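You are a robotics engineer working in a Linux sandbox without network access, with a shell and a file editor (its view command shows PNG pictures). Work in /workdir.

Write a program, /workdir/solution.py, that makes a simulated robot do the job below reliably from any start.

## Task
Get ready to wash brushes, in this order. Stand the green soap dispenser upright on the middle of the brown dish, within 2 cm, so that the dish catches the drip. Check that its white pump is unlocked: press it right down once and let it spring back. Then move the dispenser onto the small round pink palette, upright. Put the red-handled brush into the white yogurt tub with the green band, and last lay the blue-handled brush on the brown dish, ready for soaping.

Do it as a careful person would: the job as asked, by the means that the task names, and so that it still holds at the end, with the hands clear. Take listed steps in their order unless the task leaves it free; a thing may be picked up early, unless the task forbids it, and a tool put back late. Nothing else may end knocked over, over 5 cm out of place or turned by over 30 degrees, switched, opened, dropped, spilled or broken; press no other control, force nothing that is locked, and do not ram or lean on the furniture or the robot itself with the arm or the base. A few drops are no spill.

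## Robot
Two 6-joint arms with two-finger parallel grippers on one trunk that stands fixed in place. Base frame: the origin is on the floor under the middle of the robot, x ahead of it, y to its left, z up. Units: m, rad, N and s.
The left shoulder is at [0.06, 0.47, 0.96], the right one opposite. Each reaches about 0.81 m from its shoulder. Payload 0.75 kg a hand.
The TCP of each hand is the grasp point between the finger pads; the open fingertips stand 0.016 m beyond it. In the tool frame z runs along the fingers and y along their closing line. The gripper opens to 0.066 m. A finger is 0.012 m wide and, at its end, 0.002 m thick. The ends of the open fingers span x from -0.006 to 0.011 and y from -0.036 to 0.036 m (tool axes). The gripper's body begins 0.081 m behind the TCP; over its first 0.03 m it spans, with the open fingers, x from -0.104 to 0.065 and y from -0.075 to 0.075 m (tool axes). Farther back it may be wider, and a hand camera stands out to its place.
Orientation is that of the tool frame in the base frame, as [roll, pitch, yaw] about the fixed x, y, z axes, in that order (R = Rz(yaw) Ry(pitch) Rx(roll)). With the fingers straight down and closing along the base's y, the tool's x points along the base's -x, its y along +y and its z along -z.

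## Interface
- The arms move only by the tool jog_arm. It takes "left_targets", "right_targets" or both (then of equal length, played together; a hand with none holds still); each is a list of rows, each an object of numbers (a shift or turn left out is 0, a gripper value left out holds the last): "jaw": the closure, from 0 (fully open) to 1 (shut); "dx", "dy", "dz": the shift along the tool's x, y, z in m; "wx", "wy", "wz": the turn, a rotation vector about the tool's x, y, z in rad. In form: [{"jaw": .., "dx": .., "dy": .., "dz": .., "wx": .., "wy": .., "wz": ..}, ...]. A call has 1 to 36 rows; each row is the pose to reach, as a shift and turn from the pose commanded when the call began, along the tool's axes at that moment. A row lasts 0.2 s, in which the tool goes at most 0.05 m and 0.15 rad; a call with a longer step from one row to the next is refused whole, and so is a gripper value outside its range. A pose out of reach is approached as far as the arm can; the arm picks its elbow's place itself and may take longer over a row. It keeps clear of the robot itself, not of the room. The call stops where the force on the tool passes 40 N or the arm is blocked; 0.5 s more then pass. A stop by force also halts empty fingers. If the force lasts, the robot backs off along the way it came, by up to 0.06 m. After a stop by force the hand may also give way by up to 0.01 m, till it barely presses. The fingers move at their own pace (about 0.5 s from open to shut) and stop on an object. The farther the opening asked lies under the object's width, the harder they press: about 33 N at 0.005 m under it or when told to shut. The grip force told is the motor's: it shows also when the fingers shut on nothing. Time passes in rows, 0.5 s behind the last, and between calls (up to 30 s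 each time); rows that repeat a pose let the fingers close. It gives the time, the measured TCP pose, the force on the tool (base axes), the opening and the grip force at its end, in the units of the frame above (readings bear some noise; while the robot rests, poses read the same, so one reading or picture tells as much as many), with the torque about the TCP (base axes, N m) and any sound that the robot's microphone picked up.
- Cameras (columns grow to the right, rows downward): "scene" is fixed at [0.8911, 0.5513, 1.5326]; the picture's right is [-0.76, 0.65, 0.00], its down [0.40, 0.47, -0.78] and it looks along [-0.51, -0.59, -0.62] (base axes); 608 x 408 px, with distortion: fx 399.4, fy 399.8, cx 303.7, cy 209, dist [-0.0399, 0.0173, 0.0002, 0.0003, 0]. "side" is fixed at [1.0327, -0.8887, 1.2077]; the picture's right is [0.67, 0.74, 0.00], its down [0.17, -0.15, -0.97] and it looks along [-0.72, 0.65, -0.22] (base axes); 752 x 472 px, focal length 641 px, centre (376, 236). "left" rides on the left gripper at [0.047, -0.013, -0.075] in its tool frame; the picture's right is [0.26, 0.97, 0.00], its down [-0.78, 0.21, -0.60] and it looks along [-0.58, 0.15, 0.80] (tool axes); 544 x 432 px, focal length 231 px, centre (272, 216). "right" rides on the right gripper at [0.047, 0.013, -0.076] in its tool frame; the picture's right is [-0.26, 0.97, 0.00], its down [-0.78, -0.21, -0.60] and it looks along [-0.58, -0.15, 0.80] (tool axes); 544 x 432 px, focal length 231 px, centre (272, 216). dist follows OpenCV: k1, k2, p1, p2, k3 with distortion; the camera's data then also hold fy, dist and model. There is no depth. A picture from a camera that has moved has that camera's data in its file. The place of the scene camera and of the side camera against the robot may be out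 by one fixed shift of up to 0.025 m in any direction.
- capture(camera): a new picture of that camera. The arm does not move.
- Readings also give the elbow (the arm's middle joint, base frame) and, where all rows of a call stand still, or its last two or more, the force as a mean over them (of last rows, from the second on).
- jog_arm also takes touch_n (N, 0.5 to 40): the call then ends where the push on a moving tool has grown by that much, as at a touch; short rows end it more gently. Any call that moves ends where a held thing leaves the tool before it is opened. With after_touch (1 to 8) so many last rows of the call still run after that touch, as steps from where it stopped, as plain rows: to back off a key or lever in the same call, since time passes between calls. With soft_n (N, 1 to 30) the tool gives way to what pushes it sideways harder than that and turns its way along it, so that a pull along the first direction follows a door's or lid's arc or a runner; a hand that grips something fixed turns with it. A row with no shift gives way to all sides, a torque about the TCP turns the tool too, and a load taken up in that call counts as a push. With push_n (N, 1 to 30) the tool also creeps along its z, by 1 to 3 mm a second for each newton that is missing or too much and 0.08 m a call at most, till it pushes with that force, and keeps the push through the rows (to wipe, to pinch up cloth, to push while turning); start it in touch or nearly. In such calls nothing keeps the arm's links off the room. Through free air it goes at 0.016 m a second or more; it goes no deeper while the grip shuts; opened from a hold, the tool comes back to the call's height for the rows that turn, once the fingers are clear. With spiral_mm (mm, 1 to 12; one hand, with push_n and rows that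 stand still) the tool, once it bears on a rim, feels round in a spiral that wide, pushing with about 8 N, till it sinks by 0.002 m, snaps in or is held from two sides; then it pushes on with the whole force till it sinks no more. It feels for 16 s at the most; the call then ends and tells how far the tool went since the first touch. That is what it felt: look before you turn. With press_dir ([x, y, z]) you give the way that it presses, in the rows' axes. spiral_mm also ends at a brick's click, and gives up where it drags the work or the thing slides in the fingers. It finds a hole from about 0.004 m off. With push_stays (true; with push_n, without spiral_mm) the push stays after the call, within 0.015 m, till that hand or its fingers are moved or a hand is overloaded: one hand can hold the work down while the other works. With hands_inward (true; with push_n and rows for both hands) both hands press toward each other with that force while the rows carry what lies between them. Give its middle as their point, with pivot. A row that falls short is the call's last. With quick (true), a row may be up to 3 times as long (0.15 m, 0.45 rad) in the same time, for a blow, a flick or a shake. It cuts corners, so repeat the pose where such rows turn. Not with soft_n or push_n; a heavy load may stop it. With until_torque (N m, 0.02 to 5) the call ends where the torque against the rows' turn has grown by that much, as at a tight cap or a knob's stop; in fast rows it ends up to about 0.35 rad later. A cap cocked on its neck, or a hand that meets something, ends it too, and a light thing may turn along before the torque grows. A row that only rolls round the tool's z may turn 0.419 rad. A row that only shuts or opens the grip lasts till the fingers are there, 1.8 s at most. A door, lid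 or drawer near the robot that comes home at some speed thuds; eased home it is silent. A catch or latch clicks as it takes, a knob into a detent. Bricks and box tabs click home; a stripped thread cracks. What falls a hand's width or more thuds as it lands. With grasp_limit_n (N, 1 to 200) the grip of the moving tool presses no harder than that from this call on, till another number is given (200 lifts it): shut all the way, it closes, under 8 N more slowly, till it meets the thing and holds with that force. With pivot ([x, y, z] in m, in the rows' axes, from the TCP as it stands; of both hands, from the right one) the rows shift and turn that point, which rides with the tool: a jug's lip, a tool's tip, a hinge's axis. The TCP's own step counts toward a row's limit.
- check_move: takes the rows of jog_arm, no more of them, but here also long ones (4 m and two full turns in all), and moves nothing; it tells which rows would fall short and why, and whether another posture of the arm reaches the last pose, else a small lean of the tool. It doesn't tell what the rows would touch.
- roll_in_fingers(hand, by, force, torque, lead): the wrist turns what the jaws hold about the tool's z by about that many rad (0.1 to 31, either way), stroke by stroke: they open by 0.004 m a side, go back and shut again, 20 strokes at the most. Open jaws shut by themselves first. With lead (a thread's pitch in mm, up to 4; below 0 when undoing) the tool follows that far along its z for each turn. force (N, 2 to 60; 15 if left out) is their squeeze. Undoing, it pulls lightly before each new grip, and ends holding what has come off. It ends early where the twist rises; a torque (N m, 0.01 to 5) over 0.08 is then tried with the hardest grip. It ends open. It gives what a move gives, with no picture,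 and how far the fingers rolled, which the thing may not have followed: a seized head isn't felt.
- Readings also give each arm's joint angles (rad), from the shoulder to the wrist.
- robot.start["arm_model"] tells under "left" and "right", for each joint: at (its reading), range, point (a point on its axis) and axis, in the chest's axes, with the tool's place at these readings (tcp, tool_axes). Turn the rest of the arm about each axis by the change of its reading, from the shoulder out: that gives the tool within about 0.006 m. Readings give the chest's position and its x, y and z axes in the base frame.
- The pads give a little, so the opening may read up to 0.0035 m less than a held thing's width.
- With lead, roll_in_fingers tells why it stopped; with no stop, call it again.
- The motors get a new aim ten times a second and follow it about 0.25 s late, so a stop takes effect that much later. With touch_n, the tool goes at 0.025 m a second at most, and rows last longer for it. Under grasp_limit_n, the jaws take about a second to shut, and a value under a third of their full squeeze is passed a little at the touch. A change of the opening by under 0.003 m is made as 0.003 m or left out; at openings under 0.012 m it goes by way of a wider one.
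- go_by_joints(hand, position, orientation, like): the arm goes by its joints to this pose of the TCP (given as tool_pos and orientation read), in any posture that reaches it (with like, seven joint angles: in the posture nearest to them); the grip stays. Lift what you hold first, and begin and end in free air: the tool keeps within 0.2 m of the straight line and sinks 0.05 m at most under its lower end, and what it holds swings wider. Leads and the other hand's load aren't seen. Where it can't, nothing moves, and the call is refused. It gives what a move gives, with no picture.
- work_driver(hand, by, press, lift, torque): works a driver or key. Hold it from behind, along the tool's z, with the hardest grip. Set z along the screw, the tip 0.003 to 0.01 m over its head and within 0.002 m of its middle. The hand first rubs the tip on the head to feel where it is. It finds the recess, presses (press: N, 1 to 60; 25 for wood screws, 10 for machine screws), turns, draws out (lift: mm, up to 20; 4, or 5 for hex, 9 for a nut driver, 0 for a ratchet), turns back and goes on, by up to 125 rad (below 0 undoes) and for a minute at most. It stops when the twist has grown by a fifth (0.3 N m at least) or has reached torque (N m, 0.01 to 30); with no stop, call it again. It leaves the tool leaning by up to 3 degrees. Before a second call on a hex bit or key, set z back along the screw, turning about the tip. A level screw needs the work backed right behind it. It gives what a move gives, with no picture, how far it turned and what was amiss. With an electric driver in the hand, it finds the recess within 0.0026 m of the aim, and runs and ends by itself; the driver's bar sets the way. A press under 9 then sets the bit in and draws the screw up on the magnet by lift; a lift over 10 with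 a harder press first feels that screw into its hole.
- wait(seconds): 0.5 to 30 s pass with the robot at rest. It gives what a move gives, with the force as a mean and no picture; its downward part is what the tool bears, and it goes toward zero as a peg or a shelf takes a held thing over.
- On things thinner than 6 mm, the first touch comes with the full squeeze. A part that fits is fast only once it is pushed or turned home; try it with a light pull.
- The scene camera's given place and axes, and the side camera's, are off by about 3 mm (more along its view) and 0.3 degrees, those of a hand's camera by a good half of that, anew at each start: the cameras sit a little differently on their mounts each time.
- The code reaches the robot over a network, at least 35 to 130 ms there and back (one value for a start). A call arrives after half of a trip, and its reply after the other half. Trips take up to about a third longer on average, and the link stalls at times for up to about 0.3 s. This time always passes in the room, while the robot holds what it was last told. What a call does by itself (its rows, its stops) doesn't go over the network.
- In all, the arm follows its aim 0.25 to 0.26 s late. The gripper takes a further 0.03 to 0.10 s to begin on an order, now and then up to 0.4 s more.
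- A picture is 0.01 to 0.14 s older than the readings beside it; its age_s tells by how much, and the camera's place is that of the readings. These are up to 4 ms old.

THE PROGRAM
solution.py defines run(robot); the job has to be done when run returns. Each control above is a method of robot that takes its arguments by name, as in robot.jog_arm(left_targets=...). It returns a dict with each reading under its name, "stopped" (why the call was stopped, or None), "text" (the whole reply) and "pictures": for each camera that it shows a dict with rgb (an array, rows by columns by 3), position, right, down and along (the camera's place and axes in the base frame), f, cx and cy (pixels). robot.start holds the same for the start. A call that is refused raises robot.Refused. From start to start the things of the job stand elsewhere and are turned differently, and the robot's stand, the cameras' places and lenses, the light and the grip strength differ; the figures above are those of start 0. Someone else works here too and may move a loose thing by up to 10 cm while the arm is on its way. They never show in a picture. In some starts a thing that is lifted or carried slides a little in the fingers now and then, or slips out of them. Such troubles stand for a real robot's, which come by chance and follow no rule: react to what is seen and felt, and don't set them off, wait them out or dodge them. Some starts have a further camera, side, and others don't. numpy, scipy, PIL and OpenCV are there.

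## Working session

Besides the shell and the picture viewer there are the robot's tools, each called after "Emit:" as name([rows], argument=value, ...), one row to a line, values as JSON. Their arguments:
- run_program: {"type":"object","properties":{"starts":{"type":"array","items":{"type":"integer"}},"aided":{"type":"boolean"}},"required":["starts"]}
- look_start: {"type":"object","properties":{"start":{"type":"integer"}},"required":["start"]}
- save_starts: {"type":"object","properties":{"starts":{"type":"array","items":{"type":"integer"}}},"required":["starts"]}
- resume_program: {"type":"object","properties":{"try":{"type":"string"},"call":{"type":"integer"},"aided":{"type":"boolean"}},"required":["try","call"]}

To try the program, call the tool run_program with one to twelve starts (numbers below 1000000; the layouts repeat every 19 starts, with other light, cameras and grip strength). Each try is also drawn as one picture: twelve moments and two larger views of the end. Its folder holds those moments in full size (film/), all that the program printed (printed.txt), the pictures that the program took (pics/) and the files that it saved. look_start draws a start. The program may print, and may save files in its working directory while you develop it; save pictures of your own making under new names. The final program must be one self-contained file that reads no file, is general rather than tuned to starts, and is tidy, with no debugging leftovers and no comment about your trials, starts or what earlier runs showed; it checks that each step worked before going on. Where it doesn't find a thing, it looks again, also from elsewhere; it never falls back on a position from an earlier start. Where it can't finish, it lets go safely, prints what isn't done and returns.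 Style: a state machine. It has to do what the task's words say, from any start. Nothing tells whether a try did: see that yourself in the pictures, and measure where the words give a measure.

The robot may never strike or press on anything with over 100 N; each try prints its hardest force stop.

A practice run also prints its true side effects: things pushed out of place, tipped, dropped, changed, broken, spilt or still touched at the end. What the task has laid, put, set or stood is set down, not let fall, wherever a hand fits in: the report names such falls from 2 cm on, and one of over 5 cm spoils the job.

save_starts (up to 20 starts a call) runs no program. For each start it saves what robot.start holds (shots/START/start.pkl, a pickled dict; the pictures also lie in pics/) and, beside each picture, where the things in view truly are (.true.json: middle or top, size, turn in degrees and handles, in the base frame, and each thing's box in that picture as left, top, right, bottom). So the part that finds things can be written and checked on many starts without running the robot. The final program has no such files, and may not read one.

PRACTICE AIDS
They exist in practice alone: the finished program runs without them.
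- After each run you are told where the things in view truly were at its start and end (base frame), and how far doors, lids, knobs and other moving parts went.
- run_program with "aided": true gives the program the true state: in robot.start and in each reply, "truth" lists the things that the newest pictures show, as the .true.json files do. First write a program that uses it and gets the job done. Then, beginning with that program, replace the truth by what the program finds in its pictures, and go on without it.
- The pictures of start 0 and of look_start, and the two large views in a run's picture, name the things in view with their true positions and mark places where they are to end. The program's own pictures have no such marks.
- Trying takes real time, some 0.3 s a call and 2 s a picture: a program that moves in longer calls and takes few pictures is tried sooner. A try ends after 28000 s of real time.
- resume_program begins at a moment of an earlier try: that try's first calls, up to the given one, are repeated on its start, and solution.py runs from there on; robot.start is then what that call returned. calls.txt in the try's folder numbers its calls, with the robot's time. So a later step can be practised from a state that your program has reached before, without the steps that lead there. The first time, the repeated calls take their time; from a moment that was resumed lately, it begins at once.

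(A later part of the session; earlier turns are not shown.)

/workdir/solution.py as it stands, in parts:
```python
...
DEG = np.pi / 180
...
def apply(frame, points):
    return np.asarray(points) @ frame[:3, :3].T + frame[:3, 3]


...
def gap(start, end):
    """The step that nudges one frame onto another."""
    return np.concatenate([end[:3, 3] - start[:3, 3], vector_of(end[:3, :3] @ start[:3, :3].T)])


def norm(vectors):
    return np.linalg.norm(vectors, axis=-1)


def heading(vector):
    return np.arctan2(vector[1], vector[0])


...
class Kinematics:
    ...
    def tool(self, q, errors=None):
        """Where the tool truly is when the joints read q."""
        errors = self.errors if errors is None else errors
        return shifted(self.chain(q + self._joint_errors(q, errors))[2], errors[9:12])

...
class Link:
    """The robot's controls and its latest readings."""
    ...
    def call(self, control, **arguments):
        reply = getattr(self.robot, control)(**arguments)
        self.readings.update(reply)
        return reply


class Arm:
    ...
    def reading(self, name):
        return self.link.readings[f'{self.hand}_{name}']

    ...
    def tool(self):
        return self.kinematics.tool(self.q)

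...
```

```bash
cd /workdir/dev; cat > dbg.py <<'E'


import pickle, time, builtins
LOG=[]; TRUE={}; JOB=[]
NAMES={'soap dispenser':'soap dispenser','yogurt tub':'yogurt tub','brown dish':'glazed dish','pink palette':'round palette','red brush':'wash brush','blue brush':'glaze brush'}
NOTE=open('notes.txt','w')
np.set_printoptions(precision=4,suppress=True,linewidth=200)
def note(*a): builtins.print(len(LOG)-1,*a,file=NOTE,flush=True)
def print(*a):
    note('PRINT',*a)
    if not a[0].startswith('Done'): builtins.print(len(LOG)-1,*a)
def mm(v): return '('+' '.join('%.1f'%(x*1e3) for x in np.atleast_1d(v))+')'
_call=Link.call
def _logged(self,control,**k):
    r=_call(self,control,**k); LOG.append((control,k,r))
    for t in r.get('truth',[]) if control=='capture' else []:
        o=TRUE.get(t['name']); TRUE[t['name']]=t
        if o and (norm(np.subtract(o['centre'],t['centre']))>.0025 and 'pump' not in t['name'] or abs((o.get('now') or 0)-(t.get('now') or 0))>.0002): note('    TRUE',t['name'],t['centre'],t.get('yaw'),t.get('tilt'),t.get('foot_top_z'),t.get('now'))
    for l in r['text'].split('\n'):
        if r.get('stopped') and 'stop' in l.lower() or 'sound' in l.lower() or 'hear' in l.lower(): note('   TEXT',l[:200])
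    return r
Link.call=_logged
def _wrap(cls,name,before=None,after=None):
    f=getattr(cls,name)
    def g(self,*a,**k):
        if before: before(self,*a,**k)
        r=f(self,*a,**k)
        if after: after(self,r,*a,**k)
        return r
    setattr(cls,name,g)
for _s in State:
    if _s.name!='END': _wrap(Job,_s.name.lower(),before=lambda self,n=_s.name: (note('STATE',n,'t=%.0f cpu=%.0f wall=%.0f'%(self.link.readings['t'],time.process_time(),time.time()-T0)),SNAP.append((len(LOG)-1,n,[t.frame for t in self.things]))))
SNAP=[]
def _found(self,g,*a,**k):
    t=TRUE.get(NAMES[self.name]); s=''
    SNAP.append((len(LOG)-1,self.name,self.frame))
    if self.frame is not None:
        c=apply(self.frame,(0,0,{'s':.0685,'y':.064,'p':.006}.get(self.name[0],.013*('dish' in self.name))))
        s='%s yaw %.0f tilt %.1f'%(mm(c),heading(self.frame[:,0])/DEG,np.arccos(min(1,self.frame[2,2]))/DEG)
        if t: s+=' err %s tyaw %s ttilt %s'%(mm(c-t['centre']),t['yaw'],t['tilt'])
    note('  find',self.name,'%.2f'%g,'' if self.seen else 'UNSEEN',s)
_wrap(Thing,'find',after=_found); _wrap(Thing,'find_in_hand',before=lambda s,*a:setattr(s,'_b',s.frame),after=lambda s,g,*a:(note('  in hand moved',mm(gap(s._b,s.frame))),_found(s,g)))
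_wrap(Arm,'follow',after=lambda s,r,path,*a,**k: note('    move',s.hand[0],mm(s.tool[:3,3]),'miss',mm(gap(s.kinematics.tool(path[-1]),s.tool)),'F',s.reading('ft_force'),'load',s.load,'w',s.width))
_wrap(Arm,'grip',after=lambda s,r,*a,**k: note('    grip',s.hand[0],s.width,s.reading('grasp_force'),mm(s.tool[:3,3]),np.round(s.q,2)))
_wrap(Job,'choose',after=lambda s,r: s.plan and r.name in('TAKE','PRESS') and note('  plan',s.plan.arm.hand,'grasp',mm(s.plan.grasp[:3,3]),np.round(s.plan.grasp[:3,2],2),'goal',mm(s.plan.goal[:3,3]),np.round(s.plan.approach[-1],2),np.round(s.plan.retreat[0],2)))
_run=run; T0=time.time()
def run(robot):
    LOG.append(('start',{},robot.start)); TRUE.update({t['name']:t for t in robot.start.get('truth',[])})
    try: _run(robot)
    finally: note('END wall=%.0f'%(time.time()-T0)); pickle.dump(LOG,open('log.pkl','wb')); pickle.dump(SNAP,open('snap.pkl','wb'))
E
cat > build.sh <<'E'
#!/bin/sh
cd /workdir/dev; if [ "$1" = final ]; then cat parts/p*.py > ../solution.py; else cat parts/p*.py dbg.py $1 > ../solution.py; fi; python -m py_compile ../solution.py; wc -l ../solution.py; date
E
chmod +x build.sh; cat > x1.py <<'E'
def _peek(s,r,*a,**k):
    if s.load<0: s.link.call('capture',camera=s.hand)
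_wrap(Arm,'line',after=_peek)
E
./build.sh x1.py
```

```text
1555 ../solution.py
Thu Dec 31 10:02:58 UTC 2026
```

Emit:
run_program(starts=[8], aided=true)

```text
start 8: the program ran to its end; ended at 227 s after 153 calls; force stops 1, the hardest at 40 N; side effects: none; picture: runs/007_start8/film.png
truly, at the start (base frame, m): soap dispenser middle [0.531, -0.179, 0.848], turned 90.0 degrees; glazed dish middle [0.424, 0.045, 0.793], turned 2.0 degrees; soap dispenser pump middle [0.531, -0.189, 0.938], slid to -0.0 (shut 0.0, open 0.013); round palette middle [0.384, -0.182, 0.786], turned 132.0 degrees; wash brush middle [0.475, 0.249, 0.786], turned -73.0 degrees; yogurt tub middle [0.624, 0.197, 0.844], turned 157.0 degrees; glaze brush middle [0.377, 0.231, 0.786], turned -88.0 degrees
truly, at the end (base frame, m): soap dispenser middle [0.386, -0.183, 0.861], turned 91.0 degrees; glazed dish middle [0.424, 0.045, 0.793], turned 2.0 degrees; soap dispenser pump middle [0.386, -0.193, 0.95], slid to -0.0 (shut 0.0, open 0.013); round palette middle [0.384, -0.182, 0.786], turned 132.0 degrees; wash brush middle [0.643, 0.2, 0.871], turned -179.0 degrees; yogurt tub middle [0.624, 0.197, 0.844], turned 157.0 degrees; glaze brush middle [0.425, 0.044, 0.811], turned -88.0 degrees; string spool middle [0.36, 0.5, 0.818], turned 90.0 degrees
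truly, parts that move: soap dispenser pump slides from 0 (shut) to 13 (open) mm: -0 at the start, -0 to 13 on the way, -0 at the end; stickered laptop lid turns from 0 (shut) to 135 (open) degrees: 107 at the start, 107 to 107 on the way, 107 at the end
112 Setback: the left arm stopped: stopped in row 4 (left hand): the force on the tool passed its limit at 40 N (the readings are from after the stop); the commanded pose is now the measured one.
```

```bash
cd /workdir/runs/007_start8; cut -c1-170 notes.txt | awk '!/find (yog|brown|pink)/ || NR<25'
```

```text
0 STATE CALIBRATE t=0 cpu=0 wall=0
3     move r (449.6 -299.9 1078.6) miss (-0.4 0.1 -1.4 -3.2 -2.1 -0.9) F [20.2, 10.6, 10.0] load 0.0 w 0.0659
6     move l (450.3 299.7 1080.4) miss (0.3 -0.3 0.4 -2.5 1.4 -0.2) F [20.0, -8.6, 10.1] load 0.0 w 0.0659
7     TRUE card set [0.655, 0.433, 0.828] 117.0 0 [0.826, 0.829] None
7     TRUE card set [0.64, 0.438, 0.819] 108.0 0 [0.817, 0.82] None
7     TRUE card set [0.649, 0.437, 0.825] 112.0 0 [0.823, 0.826] None
7     TRUE card set [0.638, 0.443, 0.816] 116.0 0 [0.814, 0.817] None
8     TRUE card set [0.645, 0.436, 0.822] 120.0 0 [0.82, 0.823] None
8     TRUE card set [0.655, 0.433, 0.828] 117.0 0 [0.826, 0.829] None
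8     TRUE card set [0.64, 0.438, 0.819] 108.0 0 [0.817, 0.82] None
8     TRUE card set [0.649, 0.437, 0.825] 112.0 0 [0.823, 0.826] None
8     TRUE card set [0.638, 0.443, 0.816] 116.0 0 [0.814, 0.817] None
9     move l (480.7 160.1 1082.2) miss (0.7 0.1 2.2 -1.8 -7.0 0.7) F [-25.7, 19.4, -17.4] load 0.0 w 0.0659
10     move r (479.9 -159.6 1081.9) miss (-0.1 0.4 1.9 2.4 -3.4 -1.2) F [-23.5, -19.5, -16.4] load 0.0 w 0.0659
11     TRUE card set [0.655, 0.433, 0.828] 117.0 0 [0.826, 0.829] None
11     TRUE card set [0.645, 0.436, 0.822] 120.0 0 [0.82, 0.823] None
11     TRUE card set [0.649, 0.437, 0.825] 112.0 0 [0.823, 0.826] None
11     TRUE card set [0.64, 0.438, 0.819] 108.0 0 [0.817, 0.82] None
11     TRUE card set [0.638, 0.443, 0.816] 116.0 0 [0.814, 0.817] None
12     TRUE card set [0.655, 0.433, 0.828] 117.0 0 [0.826, 0.829] None
12     TRUE card set [0.645, 0.436, 0.822] 120.0 0 [0.82, 0.823] None
12     TRUE card set [0.649, 0.437, 0.825] 112.0 0 [0.823, 0.826] None
12     TRUE card set [0.64, 0.438, 0.819] 108.0 0 [0.817, 0.82] None
12     TRUE card set [0.638, 0.443, 0.816] 116.0 0 [0.814, 0.817] None
13     move l (379.3 248.9 1039.4) miss (-0.7 -1.1 -0.6 1.3 2.8 -0.1) F [12.1, -9.4, 5.1] load 0.0 w 0.0659
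14     move r (380.0 -249.7 1040.4) miss (-0.0 0.3 0.4 -5.2 5.3 0.2) F [11.0, 8.4, 4.9] load 0.0 w 0.0659
15     TRUE card set [0.64, 0.438, 0.819] 108.0 0 [0.817, 0.82] None
15     TRUE card set [0.645, 0.436, 0.822] 120.0 0 [0.82, 0.823] None
15     TRUE card set [0.649, 0.437, 0.825] 112.0 0 [0.823, 0.826] None
15     TRUE card set [0.655, 0.433, 0.828] 117.0 0 [0.826, 0.829] None
15     TRUE card set [0.638, 0.443, 0.816] 116.0 0 [0.814, 0.817] None
16     TRUE card set [0.64, 0.438, 0.819] 108.0 0 [0.817, 0.82] None
16     TRUE card set [0.645, 0.436, 0.822] 120.0 0 [0.82, 0.823] None
16     TRUE card set [0.649, 0.437, 0.825] 112.0 0 [0.823, 0.826] None
16     TRUE card set [0.655, 0.433, 0.828] 117.0 0 [0.826, 0.829] None
16     TRUE card set [0.638, 0.443, 0.816] 116.0 0 [0.814, 0.817] None
16   find soap dispenser 1.06  (528.6 -177.9 847.0) yaw -90 tilt 0.2 err (-2.4 1.1 -1.0) tyaw 90.0 ttilt 0
16   find red brush 1.18  (473.3 249.5 786.2) yaw -73 tilt 0.6 err (-1.7 0.5 0.2) tyaw -73.0 ttilt 0
16   find blue brush 1.18  (375.1 232.4 786.6) yaw -88 tilt 1.7 err (-1.9 1.4 0.6) tyaw -88.0 ttilt 0
16 STATE CHOOSE t=30 cpu=19 wall=58
16   plan right grasp (0.0 0.0 126.5) [ 0.24  0.91 -0.34] goal (421.7 46.1 787.0) [ 0.88  0.81  1.49 -1.59  1.01  2.22] [ 1.21  0.94  1.19 -1.59  0.86  2.02]
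16 STATE TAKE t=30 cpu=19 wall=58
17     move l (378.4 204.6 1076.1) miss (-0.5 1.1 -1.8 5.9 -1.9 -0.9) F [-13.6, 5.4, -8.8] load 0.0 w 0.0659
18     move r (464.8 -159.5 927.6) miss (-0.0 0.7 -1.0 7.1 7.9 -2.4) F [-4.5, -11.7, 3.6] load 0.0 w 0.0659
19     TRUE card set [0.64, 0.438, 0.819] 108.0 0 [0.817, 0.82] None
19     TRUE card set [0.645, 0.436, 0.822] 120.0 0 [0.82, 0.823] None
19     TRUE card set [0.655, 0.433, 0.828] 117.0 0 [0.826, 0.829] None
19     TRUE card set [0.649, 0.437, 0.825] 112.0 0 [0.823, 0.826] None
19     TRUE card set [0.638, 0.443, 0.816] 116.0 0 [0.814, 0.817] None
20     TRUE card set [0.64, 0.438, 0.819] 108.0 0 [0.817, 0.82] None
20     TRUE card set [0.645, 0.436, 0.822] 120.0 0 [0.82, 0.823] None
20     TRUE card set [0.655, 0.433, 0.828] 117.0 0 [0.826, 0.829] None
20     TRUE card set [0.649, 0.437, 0.825] 112.0 0 [0.823, 0.826] None
20     TRUE card set [0.638, 0.443, 0.816] 116.0 0 [0.814, 0.817] None
20   find soap dispenser 0.88  (528.9 -177.7 847.6) yaw -92 tilt 0.3 err (-2.1 1.3 -0.4) tyaw 90.0 ttilt 0
20   find red brush 1.17  (472.9 250.2 786.2) yaw -73 tilt 0.6 err (-2.1 1.2 0.2) tyaw -73.0 ttilt 0
20   find blue brush 1.14  (375.2 232.4 786.6) yaw -88 tilt 1.7 err (-1.8 1.4 0.6) tyaw -88.0 ttilt 0
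21     move r (511.0 -172.3 910.6) miss (-1.4 0.3 -1.0 3.6 9.5 2.7) F [-10.5, -11.4, 4.1] load 0.0 w 0.0659
22     move r (528.0 -178.3 904.0) miss (-0.5 -0.8 -1.6 2.4 7.7 -2.2) F [-11.6, -11.8, 4.6] load 0.0 w 0.0659
23     grip r 0.0292 32.0 (528.6 -177.2 904.2) [ 0.89  0.82  1.46 -1.56  1.04  2.2 ]
23 STATE CARRY t=56 cpu=20 wall=86
24     move r (421.1 44.3 948.0) miss (-0.4 -1.9 -0.6 3.9 2.7 -4.5) F [-6.8, -20.3, -0.4] load 3.0 w 0.0292
25     TRUE soap dispenser [0.423, 0.044, 0.893] 120.0 0 [0.824, 0.962] None
25     TRUE card set [0.64, 0.438, 0.819] 108.0 0 [0.817, 0.82] None
25     TRUE card set [0.645, 0.436, 0.822] 120.0 0 [0.82, 0.823] None
25     TRUE card set [0.655, 0.433, 0.828] 117.0 0 [0.826, 0.829] None
25     TRUE card set [0.649, 0.437, 0.825] 112.0 0 [0.823, 0.826] None
25     TRUE card set [0.638, 0.443, 0.816] 116.0 0 [0.814, 0.817] None
26     TRUE card set [0.64, 0.438, 0.819] 108.0 0 [0.817, 0.82] None
26     TRUE card set [0.645, 0.436, 0.822] 120.0 0 [0.82, 0.823] None
26     TRUE card set [0.655, 0.433, 0.828] 117.0 0 [0.826, 0.829] None
26     TRUE card set [0.649, 0.437, 0.825] 112.0 0 [0.823, 0.826] None
26     TRUE card set [0.638, 0.443, 0.816] 116.0 0 [0.814, 0.817] None
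27     TRUE card set [0.64, 0.438, 0.819] 108.0 0 [0.817, 0.82] None
27     TRUE card set [0.645, 0.436, 0.822] 120.0 0 [0.82, 0.823] None
27     TRUE card set [0.655, 0.433, 0.828] 117.0 0 [0.826, 0.829] None
27     TRUE card set [0.649, 0.437, 0.825] 112.0 0 [0.823, 0.826] None
27     TRUE card set [0.638, 0.443, 0.816] 116.0 0 [0.814, 0.817] None
27   find red brush 1.17  (473.4 250.2 786.4) yaw -73 tilt 0.6 err (-1.6 1.2 0.4) tyaw -73.0 ttilt 0
27   find blue brush 1.14  (375.5 232.7 786.5) yaw -88 tilt 1.7 err (-1.5 1.7 0.5) tyaw -88.0 ttilt 0
27   in hand moved (-0.1 0.9 -0.8 4.3 3.5 10.9)
27   find soap dispenser 0.85  (421.2 44.8 890.6) yaw -62 tilt 0.6 err (-1.8 0.8 -2.4) tyaw 120.0 ttilt 0
27 STATE SET_DOWN t=60 cpu=22 wall=97
28     move r (421.3 45.7 948.8) miss (-0.3 -0.3 -0.6 4.6 3.5 -1.4) F [-6.4, -20.7, 0.4] load 3.0 w 0.0292
29     move r (420.8 46.0 923.6) miss (-0.8 0.0 0.8 5.3 0.1 -3.8) F [0.7, 3.4, 3.0] load 3.0 w 0.0292
30     move r (421.1 46.2 912.4) miss (-0.5 0.2 -0.4 4.9 -0.8 1.1) F [-1.0, 4.2, 2.8] load 3.0 w 0.0292
31     move r (421.4 46.3 909.9) miss (-0.2 0.3 -1.9 -5.5 3.9 1.7) F [-7.0, -16.1, 4.3] load 0.0 w 0.0292
32     grip r 0.0659 0.0 (421.5 46.2 909.9) [ 1.22  0.96  1.15 -1.54  0.89  1.98]
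33     move r (357.7 31.8 933.3) miss (0.3 -0.3 -1.0 2.3 4.5 0.9) F [6.2, 19.6, -7.0] load 0.0 w 0.0659
34     TRUE soap dispenser [0.423, 0.044, 0.855] 120.0 0 [0.786, 0.923] None
34     TRUE card set [0.64, 0.438, 0.819] 108.0 0 [0.817, 0.82] None
34     TRUE card set [0.645, 0.436, 0.822] 120.0 0 [0.82, 0.823] None
34     TRUE card set [0.655, 0.433, 0.828] 117.0 0 [0.826, 0.829] None
34     TRUE card set [0.649, 0.437, 0.825] 112.0 0 [0.823, 0.826] None
34     TRUE card set [0.638, 0.443, 0.816] 116.0 0 [0.814, 0.817] None
35     TRUE card set [0.64, 0.438, 0.819] 108.0 0 [0.817, 0.82] None
35     TRUE card set [0.645, 0.436, 0.822] 120.0 0 [0.82, 0.823] None
35     TRUE card set [0.655, 0.433, 0.828] 117.0 0 [0.826, 0.829] None
35     TRUE card set [0.649, 0.437, 0.825] 112.0 0 [0.823, 0.826] None
35     TRUE card set [0.638, 0.443, 0.816] 116.0 0 [0.814, 0.817] None
36     TRUE card set [0.64, 0.438, 0.819] 108.0 0 [0.817, 0.82] None
36     TRUE card set [0.645, 0.436, 0.822] 120.0 0 [0.82, 0.823] None
36     TRUE card set [0.655, 0.433, 0.828] 117.0 0 [0.826, 0.829] None
36     TRUE card set [0.649, 0.437, 0.825] 112.0 0 [0.823, 0.826] None
36     TRUE card set [0.638, 0.443, 0.816] 116.0 0 [0.814, 0.817] None
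36   find red brush 1.16  (473.4 250.1 786.5) yaw -73 tilt 0.6 err (-1.6 1.1 0.5) tyaw -73.0 ttilt 0
36   find blue brush 1.14  (375.5 232.5 786.5) yaw -88 tilt 1.7 err (-1.5 1.5 0.5) tyaw -88.0 ttilt 0
36   find soap dispenser 0.93  (421.4 45.8 853.1) yaw -64 tilt 0.2 err (-1.6 1.8 -1.9) tyaw 120.0 ttilt 0
36 STATE CHOOSE t=72 cpu=22 wall=117
36 PRINT Done: stand the dispenser on the dish.
36 STATE CHOOSE t=72 cpu=22 wall=117
36   plan left grasp (-5.0 -5.0 181.4) [ 0.54  0.54 -0.64] goal (421.6 45.7 784.6) [-1.04  0.52  1.46  0.9   0.67 -1.3 ] [-1.04  0.52  1.46  0.9   0.67 -1.3 ]
36 STATE PRESS t=72 cpu=22 wall=117
37     move r (309.3 -115.0 1013.7) miss (0.6 0.4 0.1 -0.8 -1.1 5.1) F [7.3, 13.1, 1.7] load 0.0 w 0.0659
38     move l (362.3 66.1 1022.1) miss (-0.9 0.6 -0.7 1.5 3.5 3.3) F [2.4, -3.3, 7.1] load 0.0 w 0.0659
41   find soap dispenser 1.04  (421.4 46.0 853.0) yaw -60 tilt 0.1 err (-1.6 2.0 -2.0) tyaw 120.0 ttilt 0
41   find red brush 1.19  (473.5 249.5 786.3) yaw -73 tilt 0.5 err (-1.5 0.5 0.3) tyaw -73.0 ttilt 0
41   find blue brush 1.14  (375.4 232.9 786.5) yaw -88 tilt 1.7 err (-1.6 1.9 0.5) tyaw -88.0 ttilt 0
42     move l (414.4 48.1 978.0) miss (0.1 0.0 0.1 -3.6 2.9 -1.1) F [-8.5, 11.2, 0.9] load 0.0 w 0.0
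43     move l (413.9 48.2 967.5) miss (-0.4 0.1 1.6 -2.9 2.6 1.9) F [0.1, -0.4, 7.0] load 0.0 w 0.0
44     move l (413.3 47.7 965.8) miss (-1.1 -0.4 1.3 -5.2 1.6 -4.9) F [2.4, -4.7, 10.2] load -3 w 0.0
45     TRUE soap dispenser pump [0.428, 0.036, 0.941] None None None 0.0029
46     move l (413.8 47.5 964.2) miss (-0.6 -0.5 -0.1 -1.6 2.5 -2.0) F [-6.0, 13.6, 5.6] load -6 w 0.0
47     TRUE soap dispenser pump [0.428, 0.036, 0.94] None None None 0.0045
48     move l (414.0 47.9 961.7) miss (-0.4 -0.2 -1.0 0.8 3.7 1.2) F [3.1, -3.9, 14.4] load -9 w 0.0
49     TRUE soap dispenser pump [0.428, 0.036, 0.937] None None None 0.007
50     move l (414.2 47.4 959.0) miss (-0.2 -0.7 -1.2 2.7 1.1 -1.2) F [0.3, -2.3, 19.3] load -12 w 0.0
51     TRUE soap dispenser pump [0.428, 0.036, 0.935] None None None 0.0091
52     move l (414.3 47.2 957.5) miss (-0.1 -0.9 -0.0 2.1 -0.7 -3.6) F [1.0, 0.8, 21.4] load -15 w 0.0
53     TRUE soap dispenser pump [0.428, 0.036, 0.934] None None None 0.0107
54     move l (414.1 47.6 956.1) miss (-0.3 -0.5 0.1 2.0 -0.7 -1.8) F [-2.2, 1.2, 22.7] load -18 w 0.0
55     TRUE soap dispenser pump [0.428, 0.036, 0.932] None None None 0.0122
56     move l (414.3 47.4 955.0) miss (-0.1 -0.7 0.4 0.8 -0.1 -3.5) F [-2.7, 0.2, 29.2] load -21 w 0.0
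57     TRUE soap dispenser pump [0.428, 0.036, 0.931] None None None 0.013
58     move l (415.0 47.0 955.0) miss (0.7 -1.1 1.5 -5.9 -1.1 -3.7) F [0.6, -4.6, 32.1] load -24 w 0.0
60     move l (414.9 48.0 954.8) miss (0.5 -0.1 1.3 -2.3 -4.7 1.6) F [3.0, -3.4, 34.7] load -27 w 0.0
62     move l (415.3 48.2 955.2) miss (0.5 0.2 0.4 2.3 -3.8 -1.3) F [1.1, -2.9, 19.0] load -13.5 w 0.0
64     move l (413.4 47.1 980.0) miss (-1.0 -0.9 -0.9 -2.2 2.4 -3.3) F [-0.1, 1.4, -10.4] load 0.0 w 0.0
65     grip l 0.0655 0.1 (413.6 47.1 980.3) [-1.05  0.53  1.43  0.9   0.73 -1.34]
66     move l (361.9 62.5 1023.5) miss (-0.0 0.6 -1.7 -4.0 4.7 1.3) F [7.8, -14.4, -1.9] load 0.0 w 0.0655
67     TRUE soap dispenser pump [0.428, 0.036, 0.944] None None None -0.0
69   find soap dispenser 1.03  (421.5 45.8 853.6) yaw -60 tilt 0.1 err (-1.5 1.8 -1.4) tyaw 120.0 ttilt 0
69   find red brush 1.19  (474.0 249.4 786.6) yaw -73 tilt 0.6 err (-1.0 0.4 0.6) tyaw -73.0 ttilt 0
69   find blue brush 1.14  (375.3 233.2 786.5) yaw -88 tilt 1.7 err (-1.7 2.2 0.5) tyaw -88.0 ttilt 0
69 PRINT Done: press the pump and let it spring back.
69 STATE CHOOSE t=104 cpu=24 wall=178
69   plan right grasp (0.0 0.0 126.5) [ 0.24  0.91 -0.34] goal (382.1 -179.9 784.0) [ 1.21  0.94  1.19 -1.59  0.86  2.02] [ 1.19  0.61  1.84 -1.45  1.21  2.41]
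69 STATE TAKE t=104 cpu=24 wall=179
70     move l (376.8 120.4 1175.7) miss (1.5 -0.6 -4.6 5.7 6.8 3.5) F [-15.1, 8.6, -15.1] load 0.0 w 0.0655
71     move r (358.8 29.2 934.2) miss (0.9 -0.1 -1.4 -3.1 1.2 4.1) F [-2.1, -17.8, 3.9] load 0.0 w 0.0659
73   find soap dispenser 0.86  (421.0 46.2 852.9) yaw -64 tilt 0.0 err (-2.0 2.2 -2.1) tyaw 120.0 ttilt 0
73   find red brush 1.17  (473.3 250.8 786.6) yaw -73 tilt 0.6 err (-1.7 1.8 0.6) tyaw -73.0 ttilt 0
73   find blue brush 1.14  (375.4 232.8 786.5) yaw -88 tilt 1.7 err (-1.6 1.8 0.5) tyaw -88.0 ttilt 0
74     move r (403.6 44.8 914.5) miss (-0.9 1.8 -2.6 0.1 7.2 7.0) F [-5.8, -17.4, 4.4] load 0.0 w 0.0659
75     move r (404.3 42.4 917.5) miss (-0.1 -0.5 0.5 -1.7 3.9 0.4) F [6.5, 19.7, -7.0] load 0.0 w 0.0659
76     move r (421.3 46.6 911.8) miss (0.2 0.4 0.9 6.2 3.5 1.4) F [-8.2, -19.0, 3.0] load 0.0 w 0.0659
77     grip r 0.0292 32.1 (422.2 47.7 912.0) [ 1.23  0.97  1.12 -1.52  0.92  1.98]
77 STATE CARRY t=119 cpu=24 wall=199
78     move r (383.4 -179.3 936.9) miss (-0.5 0.1 -0.9 1.1 4.1 2.8) F [6.8, 14.7, -10.6] load 3.0 w 0.0292
79     TRUE soap dispenser [0.385, -0.181, 0.88] 90.0 1 [0.81, 0.949] None
81   find red brush 1.16  (473.3 250.8 786.6) yaw -73 tilt 0.6 err (-1.7 1.8 0.6) tyaw -73.0 ttilt 0
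81   find blue brush 1.14  (375.4 232.9 786.5) yaw -88 tilt 1.7 err (-1.6 1.9 0.5) tyaw -88.0 ttilt 0
81   in hand moved (0.3 -0.7 -0.0 -14.9 4.8 17.1)
81   find soap dispenser 0.83  (382.0 -179.6 877.8) yaw -93 tilt 0.9 err (-3.0 2.4 -2.2) tyaw 90.0 ttilt 1
81 STATE SET_DOWN t=123 cpu=26 wall=212
82     move r (382.3 -182.6 937.6) miss (-0.1 -0.1 -0.4 2.2 0.3 -8.3) F [5.5, 14.5, -9.0] load 3.0 w 0.0292
83     move r (382.5 -183.2 921.6) miss (0.1 -0.7 -0.0 1.0 -2.7 -4.3) F [-0.4, 3.4, 3.2] load 3.0 w 0.0292
84     move r (383.8 -181.6 917.8) miss (1.4 0.8 6.2 -5.4 -10.2 5.4) F [-0.4, 4.0, 9.3] load 3.0 w 0.0292
85     move r (383.8 -181.6 917.6) miss (1.4 0.8 7.0 -2.9 -11.3 7.9) F [-2.9, -1.2, 12.8] load 0.0 w 0.0292
86     grip r 0.0659 0.0 (383.9 -181.5 917.8) [ 1.18  0.61  1.81 -1.42  1.25  2.4 ]
87     move r (321.7 -160.6 942.5) miss (0.6 0.5 1.4 9.3 0.7 -4.5) F [1.9, -2.2, -8.7] load 0.0 w 0.0659
88     TRUE soap dispenser [0.386, -0.183, 0.861] 91.0 0 [0.792, 0.929] None
90   find red brush 1.17  (473.2 250.6 786.6) yaw -73 tilt 0.6 err (-1.8 1.6 0.6) tyaw -73.0 ttilt 0
90   find blue brush 1.14  (375.3 232.8 786.4) yaw -88 tilt 1.7 err (-1.7 1.8 0.4) tyaw -88.0 ttilt 0
90   find soap dispenser 0.93  (383.8 -181.7 859.2) yaw -90 tilt 0.7 err (-2.2 1.3 -1.8) tyaw 91.0 ttilt 0
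90 STATE CHOOSE t=135 cpu=27 wall=233
90 PRINT Done: stand the dispenser on the palette.
90 STATE CHOOSE t=135 cpu=27 wall=233
90   plan left grasp (-72.4 0.0 11.3) [ 0.21  0.   -0.98] goal (631.1 219.0 880.1) [-0.26  0.64  1.72 -0.34  0.67  1.27] [-0.56  0.78  1.23  1.21  0.73  1.15]
90 STATE TAKE t=135 cpu=28 wall=233
91     move r (404.7 -54.5 1238.9) miss (0.6 0.2 3.8 6.4 -11.4 -5.8) F [9.5, 13.6, 9.8] load 0.0 w 0.0659
< truncated lines 183-203 >
...0.638, 0.443, 0.816] 116.0 0 [0.814, 0.817] None
97     TRUE card set [0.645, 0.436, 0.822] 120.0 0 [0.82, 0.823] None
97     TRUE card set [0.649, 0.437, 0.825] 112.0 0 [0.823, 0.826] None
97     TRUE card set [0.655, 0.433, 0.828] 117.0 0 [0.826, 0.829] None
98     TRUE card set [0.64, 0.438, 0.819] 108.0 0 [0.817, 0.82] None
98     TRUE card set [0.638, 0.443, 0.816] 116.0 0 [0.814, 0.817] None
98     TRUE card set [0.645, 0.436, 0.822] 120.0 0 [0.82, 0.823] None
98     TRUE card set [0.649, 0.437, 0.825] 112.0 0 [0.823, 0.826] None
98     TRUE card set [0.655, 0.433, 0.828] 117.0 0 [0.826, 0.829] None
98   find soap dispenser 0.85  (383.3 -181.6 859.1) yaw -93 tilt 0.7 err (-2.7 1.4 -1.9) tyaw 91.0 ttilt 0
98   find red brush 1.15  (473.2 250.0 786.2) yaw -73 tilt 0.5 err (-1.8 1.0 0.2) tyaw -73.0 ttilt 0
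98   find blue brush 0.88  (703.1 223.5 814.7) yaw -176 tilt 0.4 err (326.1 -7.5 28.7) tyaw -88.0 ttilt 0
99     move l (449.7 324.2 812.3) miss (-1.0 1.3 -2.3 -3.6 1.0 -1.5) F [2.2, 0.9, 5.7] load 0.0 w 0.0356
100     move l (451.8 322.7 815.8) miss (1.1 -0.2 1.1 -4.5 -1.7 1.4) F [-3.6, 0.7, -10.8] load 0.0 w 0.0356
101     move l (451.4 319.6 797.5) miss (-0.6 0.3 0.4 0.2 -0.2 2.6) F [2.1, 1.1, 10.0] load 0.0 w 0.0356
102     grip l 0.0126 31.5 (450.3 318.2 797.1) [-0.26  0.64  1.72 -0.35  0.67  1.28]
102 STATE CARRY t=156 cpu=30 wall=262
104     move l (633.0 246.6 1090.4) miss (0.0 -0.3 -2.4 -3.3 6.0 4.9) F [-3.7, 0.1, 3.1] load 0.0 w 0.0126
105     TRUE wash brush [0.633, 0.218, 1.023] -112.0 71 [0.928, 1.118] None
105     TRUE card set [0.649, 0.437, 0.825] 112.0 0 [0.823, 0.826] None
105     TRUE card set [0.645, 0.436, 0.822] 120.0 0 [0.82, 0.823] None
105     TRUE card set [0.64, 0.438, 0.819] 108.0 0 [0.817, 0.82] None
105     TRUE card set [0.638, 0.443, 0.816] 116.0 0 [0.814, 0.817] None
106     TRUE card set [0.655, 0.433, 0.828] 117.0 0 [0.826, 0.829] None
106     TRUE card set [0.649, 0.437, 0.825] 112.0 0 [0.823, 0.826] None
106     TRUE card set [0.645, 0.436, 0.822] 120.0 0 [0.82, 0.823] None
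106     TRUE card set [0.64, 0.438, 0.819] 108.0 0 [0.817, 0.82] None
106     TRUE card set [0.638, 0.443, 0.816] 116.0 0 [0.814, 0.817] None
107     TRUE card set [0.655, 0.433, 0.828] 117.0 0 [0.826, 0.829] None
107     TRUE card set [0.649, 0.437, 0.825] 112.0 0 [0.823, 0.826] None
107     TRUE card set [0.645, 0.436, 0.822] 120.0 0 [0.82, 0.823] None
107     TRUE card set [0.64, 0.438, 0.819] 108.0 0 [0.817, 0.82] None
107     TRUE card set [0.638, 0.443, 0.816] 116.0 0 [0.814, 0.817] None
107   find soap dispenser 0.85  (383.3 -181.6 859.1) yaw -94 tilt 0.7 err (-2.7 1.4 -1.9) tyaw 91.0 ttilt 0
107   find blue brush 1.14  (375.3 232.1 786.1) yaw -89 tilt 0.7 err (-1.7 1.1 0.1) tyaw -88.0 ttilt 0
107   in hand moved (0.9 1.1 -1.1 15.0 -24.5 11.6)
107   find red brush 0.82  (632.1 219.2 1022.3) yaw -110 tilt 72.5 err (-0.9 1.2 -0.7) tyaw -112.0 ttilt 71
108     move l (668.3 198.8 1088.1) miss (-0.5 -0.8 2.0 -9.1 -2.2 3.6) F [-30.6, 15.2, -12.5] load 0.0 w 0.0126
109     TRUE wash brush [0.646, 0.196, 1.02] -178.0 62 [0.929, 1.111] None
109     TRUE card set [0.655, 0.433, 0.828] 117.0 0 [0.826, 0.829] None
109     TRUE card set [0.649, 0.437, 0.825] 112.0 0 [0.823, 0.826] None
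109     TRUE card set [0.645, 0.436, 0.822] 120.0 0 [0.82, 0.823] None
109     TRUE card set [0.64, 0.438, 0.819] 108.0 0 [0.817, 0.82] None
109     TRUE card set [0.638, 0.443, 0.816] 116.0 0 [0.814, 0.817] None
110     TRUE card set [0.655, 0.433, 0.828] 117.0 0 [0.826, 0.829] None
110     TRUE card set [0.649, 0.437, 0.825] 112.0 0 [0.823, 0.826] None
110     TRUE card set [0.645, 0.436, 0.822] 120.0 0 [0.82, 0.823] None
110     TRUE card set [0.64, 0.438, 0.819] 108.0 0 [0.817, 0.82] None
110     TRUE card set [0.638, 0.443, 0.816] 116.0 0 [0.814, 0.817] None
111     TRUE card set [0.655, 0.433, 0.828] 117.0 0 [0.826, 0.829] None
111     TRUE card set [0.649, 0.437, 0.825] 112.0 0 [0.823, 0.826] None
111     TRUE card set [0.645, 0.436, 0.822] 120.0 0 [0.82, 0.823] None
111     TRUE card set [0.64, 0.438, 0.819] 108.0 0 [0.817, 0.82] None
111     TRUE card set [0.638, 0.443, 0.816] 116.0 0 [0.814, 0.817] None
111   find soap dispenser 0.77  (383.4 -181.6 859.0) yaw -94 tilt 0.7 err (-2.6 1.4 -2.0) tyaw 91.0 ttilt 0
111   find blue brush 1.14  (375.3 232.1 786.1) yaw -89 tilt 0.7 err (-1.7 1.1 0.1) tyaw -88.0 ttilt 0
111   in hand moved (-0.9 0.7 1.4 0.9 27.0 -3.1)
111   find red brush 0.96  (644.0 197.7 1019.8) yaw -179 tilt 61.6 err (-2.0 1.7 -0.2) tyaw -178.0 ttilt 62
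111 STATE SET_DOWN t=169 cpu=34 wall=290
112    TEXT stops so far: 1, the hardest at 40 N
112    TEXT stopped in row 4 (left hand): the force on the tool passed its limit at 40 N (the readings are from after the stop); the commanded pose is now the measured on
112 PRINT Setback: the left arm stopped: stopped in row 4 (left hand): the force on the tool passed its limit at 40 N (the readings are from after the stop); the commande
112 STATE RECOVER t=171 cpu=34 wall=294
112 STATE CARRY t=171 cpu=34 wall=294
114     move l (668.5 198.2 1083.9) miss (0.3 -1.1 -2.2 -2.3 7.1 1.7) F [32.9, -20.0, 10.1] load 0.0 w 0.0126
115     TRUE wash brush [0.647, 0.196, 1.016] -179.0 63 [0.924, 1.107] None
115     TRUE card set [0.655, 0.433, 0.828] 117.0 0 [0.826, 0.829] None
115     TRUE card set [0.649, 0.437, 0.825] 112.0 0 [0.823, 0.826] None
115     TRUE card set [0.645, 0.436, 0.822] 120.0 0 [0.82, 0.823] None
115     TRUE card set [0.64, 0.438, 0.819] 108.0 0 [0.817, 0.82] None
115     TRUE card set [0.638, 0.443, 0.816] 116.0 0 [0.814, 0.817] None
116     TRUE card set [0.655, 0.433, 0.828] 117.0 0 [0.826, 0.829] None
116     TRUE card set [0.649, 0.437, 0.825] 112.0 0 [0.823, 0.826] None
116     TRUE card set [0.645, 0.436, 0.822] 120.0 0 [0.82, 0.823] None
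116     TRUE card set [0.64, 0.438, 0.819] 108.0 0 [0.817, 0.82] None
116     TRUE card set [0.638, 0.443, 0.816] 116.0 0 [0.814, 0.817] None
117     TRUE card set [0.655, 0.433, 0.828] 117.0 0 [0.826, 0.829] None
117     TRUE card set [0.649, 0.437, 0.825] 112.0 0 [0.823, 0.826] None
117     TRUE card set [0.645, 0.436, 0.822] 120.0 0 [0.82, 0.823] None
117     TRUE card set [0.64, 0.438, 0.819] 108.0 0 [0.817, 0.82] None
117     TRUE card set [0.638, 0.443, 0.816] 116.0 0 [0.814, 0.817] None
117   find soap dispenser 0.80  (383.4 -181.6 859.0) yaw -94 tilt 0.7 err (-2.6 1.4 -2.0) tyaw 91.0 ttilt 0
117   find blue brush 1.14  (375.3 232.1 786.2) yaw -89 tilt 0.7 err (-1.7 1.1 0.2) tyaw -88.0 ttilt 0
117   in hand moved (-0.3 0.3 0.1 1.8 -2.8 -3.9)
117   find red brush 0.95  (645.1 197.7 1015.4) yaw 180 tilt 62.8 err (-1.9 1.7 -0.6) tyaw -179.0 ttilt 63
117 STATE SET_DOWN t=173 cpu=35 wall=301
118     move l (667.7 200.4 1094.2) miss (-1.3 0.9 6.9 -7.7 -4.6 2.9) F [-5.7, 3.6, -10.7] load 0.0 w 0.0126
119     move l (668.3 200.0 1085.5) miss (-0.7 0.5 -1.7 3.3 3.2 -1.6) F [6.9, -4.0, 8.2] load 0.0 w 0.0126
120     move l (669.7 200.3 957.2) miss (0.6 0.8 -1.6 0.1 3.6 -3.9) F [4.7, -2.7, 5.7] load 0.0 w 0.0126
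121     move l (668.6 199.2 948.2) miss (-0.4 -0.3 -0.6 -1.6 3.3 -1.8) F [7.2, -2.5, 5.2] load 0.0 w 0.0126
122     move l (668.3 199.3 946.1) miss (-0.7 -0.2 -1.7 -0.2 5.3 -2.4) F [-2.1, 1.4, 4.8] load 0.0 w 0.0126
123     grip l 0.0356 0.1 (668.4 199.4 945.6) [-0.52  0.9   0.93  0.66  0.63  2.23]
124     move l (614.7 197.9 990.8) miss (0.1 -1.4 0.4 -6.9 -5.5 0.6) F [20.2, -12.0, -1.4] load 0.0 w 0.0356
125     TRUE wash brush [0.643, 0.2, 0.871] -179.0 58 [0.783, 0.958] None
125     TRUE card set [0.655, 0.433, 0.828] 117.0 0 [0.826, 0.829] None
125     TRUE card set [0.649, 0.437, 0.825] 112.0 0 [0.823, 0.826] None
125     TRUE card set [0.645, 0.436, 0.822] 120.0 0 [0.82, 0.823] None
125     TRUE card set [0.64, 0.438, 0.819] 108.0 0 [0.817, 0.82] None
125     TRUE card set [0.638, 0.443, 0.816] 116.0 0 [0.814, 0.817] None
126     TRUE card set [0.655, 0.433, 0.828] 117.0 0 [0.826, 0.829] None
126     TRUE card set [0.649, 0.437, 0.825] 112.0 0 [0.823, 0.826] None
126     TRUE card set [0.645, 0.436, 0.822] 120.0 0 [0.82, 0.823] None
126     TRUE card set [0.64, 0.438, 0.819] 108.0 0 [0.817, 0.82] None
126     TRUE card set [0.638, 0.443, 0.816] 116.0 0 [0.814, 0.817] None
127     TRUE card set [0.655, 0.433, 0.828] 117.0 0 [0.826, 0.829] None
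127     TRUE card set [0.649, 0.437, 0.825] 112.0 0 [0.823, 0.826] None
127     TRUE card set [0.645, 0.436, 0.822] 120.0 0 [0.82, 0.823] None
127     TRUE card set [0.64, 0.438, 0.819] 108.0 0 [0.817, 0.82] None
127     TRUE card set [0.638, 0.443, 0.816] 116.0 0 [0.814, 0.817] None
127   find soap dispenser 0.85  (383.2 -181.8 859.0) yaw -94 tilt 0.7 err (-2.8 1.2 -2.0) tyaw 91.0 ttilt 0
127   find blue brush 1.14  (375.3 232.1 786.2) yaw -89 tilt 0.7 err (-1.7 1.1 0.2) tyaw -88.0 ttilt 0
127   find red brush 0.99  (640.9 200.6 871.5) yaw -179 tilt 57.3 err (-2.1 0.6 0.5) tyaw -179.0 ttilt 58
127 STATE CHOOSE t=187 cpu=36 wall=326
127 PRINT Done: put the red brush into the tub.
127 STATE CHOOSE t=187 cpu=36 wall=326
127   plan left grasp (-2.4 0.0 11.3) [ 0.21  0.   -0.98] goal (422.4 46.1 811.0) [-0.54  0.58  1.82 -0.33  0.64  1.27] [-0.79  0.95  1.03 -0.22  1.    0.88]
127 STATE TAKE t=187 cpu=36 wall=326
128     move r (328.0 -88.4 999.3) miss (0.8 1.0 2.2 7.7 -7.2 -5.2) F [10.0, 13.9, 2.9] load 0.0 w 0.0659
130     move l (373.6 247.2 865.9) miss (-1.1 -0.9 -0.2 0.6 -0.1 5.8) F [0.4, -1.0, 5.8] load 0.0 w 0.0655
131     TRUE card set [0.64, 0.438, 0.819] 108.0 0 [0.817, 0.82] None
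131     TRUE card set [0.638, 0.443, 0.816] 116.0 0 [0.814, 0.817] None
131     TRUE card set [0.645, 0.436, 0.822] 120.0 0 [0.82, 0.823] None
131     TRUE card set [0.649, 0.437, 0.825] 112.0 0 [0.823, 0.826] None
131     TRUE card set [0.655, 0.433, 0.828] 117.0 0 [0.826, 0.829] None
132     TRUE card set [0.64, 0.438, 0.819] 108.0 0 [0.817, 0.82] None
132     TRUE card set [0.638, 0.443, 0.816] 116.0 0 [0.814, 0.817] None
132     TRUE card set [0.645, 0.436, 0.822] 120.0 0 [0.82, 0.823] None
132     TRUE card set [0.649, 0.437, 0.825] 112.0 0 [0.823, 0.826] None
132     TRUE card set [0.655, 0.433, 0.828] 117.0 0 [0.826, 0.829] None
132   find soap dispenser 0.95  (383.4 -181.6 859.3) yaw -92 tilt 0.7 err (-2.6 1.4 -1.7) tyaw 91.0 ttilt 0
132   find red brush 0.89  (641.6 200.3 871.5) yaw -178 tilt 57.3 err (-1.4 0.3 0.5) tyaw -179.0 ttilt 58
132   find blue brush 1.10  (375.7 232.3 786.4) yaw -88 tilt 0.7 err (-1.3 1.3 0.4) tyaw -88.0 ttilt 0
133     move l (375.2 238.5 815.1) miss (-0.2 0.4 -0.2 -1.8 2.4 -4.0) F [3.1, 0.3, 6.4] load 0.0 w 0.0356
134     move l (375.1 234.8 797.5) miss (-0.5 0.3 -0.2 2.1 -0.3 -5.1) F [-0.1, 1.7, 10.0] load 0.0 w 0.0356
135     grip l 0.0126 32.4 (374.1 233.7 797.4) [-0.54  0.58  1.82 -0.33  0.64  1.26]
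135 STATE CARRY t=204 cpu=37 wall=346
136     move l (420.3 49.2 841.8) miss (-0.6 1.2 -1.0 8.0 1.2 0.3) F [-16.8, 18.2, 0.6] load 0.0 w 0.0126
137     TRUE glaze brush [0.422, 0.045, 0.83] -88.0 0 [0.823, 0.837] None
137     TRUE card set [0.64, 0.438, 0.819] 108.0 0 [0.817, 0.82] None
137     TRUE card set [0.645, 0.436, 0.822] 120.0 0 [0.82, 0.823] None
138     TRUE card set [0.64, 0.438, 0.819] 108.0 0 [0.817, 0.82] None
138     TRUE card set [0.645, 0.436, 0.822] 120.0 0 [0.82, 0.823] None
139     TRUE card set [0.64, 0.438, 0.819] 108.0 0 [0.817, 0.82] None
139     TRUE card set [0.645, 0.436, 0.822] 120.0 0 [0.82, 0.823] None
139   find soap dispenser 0.88  (383.1 -182.2 859.3) yaw -93 tilt 0.6 err (-2.9 0.8 -1.7) tyaw 91.0 ttilt 0
139   find red brush 0.87  (641.6 200.3 871.5) yaw -178 tilt 57.3 err (-1.4 0.3 0.5) tyaw -179.0 ttilt 58
139   in hand moved (-1.4 -0.1 -0.2 -16.3 1.0 3.6)
139   find blue brush 1.12  (420.5 47.6 830.6) yaw -88 tilt 0.5 err (-1.5 2.6 0.6) tyaw -88.0 ttilt 0
139 STATE SET_DOWN t=207 cpu=38 wall=355
140     move l (421.5 47.4 840.8) miss (-0.6 0.1 -0.6 -0.6 -6.1 0.1) F [-16.4, 18.6, 0.3] load 0.0 w 0.0126
141     move l (423.2 46.7 831.6) miss (1.1 -0.5 -0.6 0.4 -2.8 -1.2) F [-16.5, 16.3, 0.6] load 0.0 w 0.0126
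142     move l (423.3 47.4 823.4) miss (1.3 0.1 1.1 -1.2 -5.6 3.2) F [5.1, -3.7, 5.7] load 0.0 w 0.0126
143     move l (423.2 47.4 822.8) miss (1.2 0.1 1.6 -4.1 -2.4 2.4) F [0.5, -2.1, 6.9] load 0.0 w 0.0126
144     grip l 0.0356 0.0 (422.9 48.0 821.2) [-0.79  0.96  1.01 -0.21  1.02  0.86]
145     move l (422.7 61.8 889.6) miss (0.3 0.4 -0.3 4.7 -1.1 0.7) F [-3.4, 2.2, -8.9] load 0.0 w 0.0356
146     TRUE glaze brush [0.425, 0.044, 0.811] -88.0 1 [0.804, 0.818] None
146     TRUE card set [0.64, 0.438, 0.819] 108.0 0 [0.817, 0.82] None
146     TRUE card set [0.645, 0.436, 0.822] 120.0 0 [0.82, 0.823] None
146     TRUE card set [0.655, 0.433, 0.828] 117.0 0 [0.826, 0.829] None
146     TRUE card set [0.649, 0.437, 0.825] 112.0 0 [0.823, 0.826] None
146     TRUE card set [0.638, 0.443, 0.816] 116.0 0 [0.814, 0.817] None
147     TRUE card set [0.64, 0.438, 0.819] 108.0 0 [0.817, 0.82] None
147     TRUE card set [0.645, 0.436, 0.822] 120.0 0 [0.82, 0.823] None
147     TRUE card set [0.655, 0.433, 0.828] 117.0 0 [0.826, 0.829] None
147     TRUE card set [0.649, 0.437, 0.825] 112.0 0 [0.823, 0.826] None
147     TRUE card set [0.638, 0.443, 0.816] 116.0 0 [0.814, 0.817] None
148     TRUE card set [0.64, 0.438, 0.819] 108.0 0 [0.817, 0.82] None
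148     TRUE card set [0.645, 0.436, 0.822] 120.0 0 [0.82, 0.823] None
148     TRUE card set [0.655, 0.433, 0.828] 117.0 0 [0.826, 0.829] None
148     TRUE card set [0.649, 0.437, 0.825] 112.0 0 [0.823, 0.826] None
148     TRUE card set [0.638, 0.443, 0.816] 116.0 0 [0.814, 0.817] None
148   find soap dispenser 0.88  (383.1 -182.2 859.3) yaw -92 tilt 0.6 err (-2.9 0.8 -1.7) tyaw 91.0 ttilt 0
148   find red brush 0.88  (641.6 200.3 871.4) yaw -178 tilt 57.3 err (-1.4 0.3 0.4) tyaw -179.0 ttilt 58
148   find blue brush 1.13  (423.7 45.5 811.5) yaw -88 tilt 0.8 err (-1.3 1.5 0.5) tyaw -88.0 ttilt 1
148 STATE CHOOSE t=218 cpu=39 wall=372
148 PRINT Done: lay the blue brush on the dish.
148 STATE CHOOSE t=218 cpu=39 wall=372
148 STATE CHECK t=218 cpu=39 wall=372
149     move l (360.1 160.5 1079.4) miss (0.1 0.5 -0.6 -1.9 -2.7 -6.5) F [2.6, -1.3, -7.7] load 0.0 w 0.0655
150     move r (359.7 -159.0 1083.1) miss (-0.3 1.0 3.1 6.7 -6.5 5.1) F [-14.7, -13.4, -12.2] load 0.0 w 0.0659
153   find soap dispenser 0.94  (383.5 -182.0 859.1) yaw -90 tilt 0.6 err (-2.5 1.0 -1.9) tyaw 91.0 ttilt 0
153   find red brush 0.99  (641.2 200.8 871.2) yaw -179 tilt 57.2 err (-1.8 0.8 0.2) tyaw -179.0 ttilt 58
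153   find blue brush 1.14  (423.8 44.9 811.3) yaw -88 tilt 0.9 err (-1.2 0.9 0.3) tyaw -88.0 ttilt 1
153   find soap dispenser 0.94  (383.5 -182.0 859.1) yaw -90 tilt 0.5 err (-2.5 1.0 -1.9) tyaw 91.0 ttilt 0
153   find red brush 1.00  (641.0 200.9 871.1) yaw -179 tilt 57.0 err (-2.0 0.9 0.1) tyaw -179.0 ttilt 58
153   find blue brush 1.14  (423.9 44.9 811.1) yaw -88 tilt 0.5 err (-1.1 0.9 0.1) tyaw -88.0 ttilt 1
153 END wall=384
```

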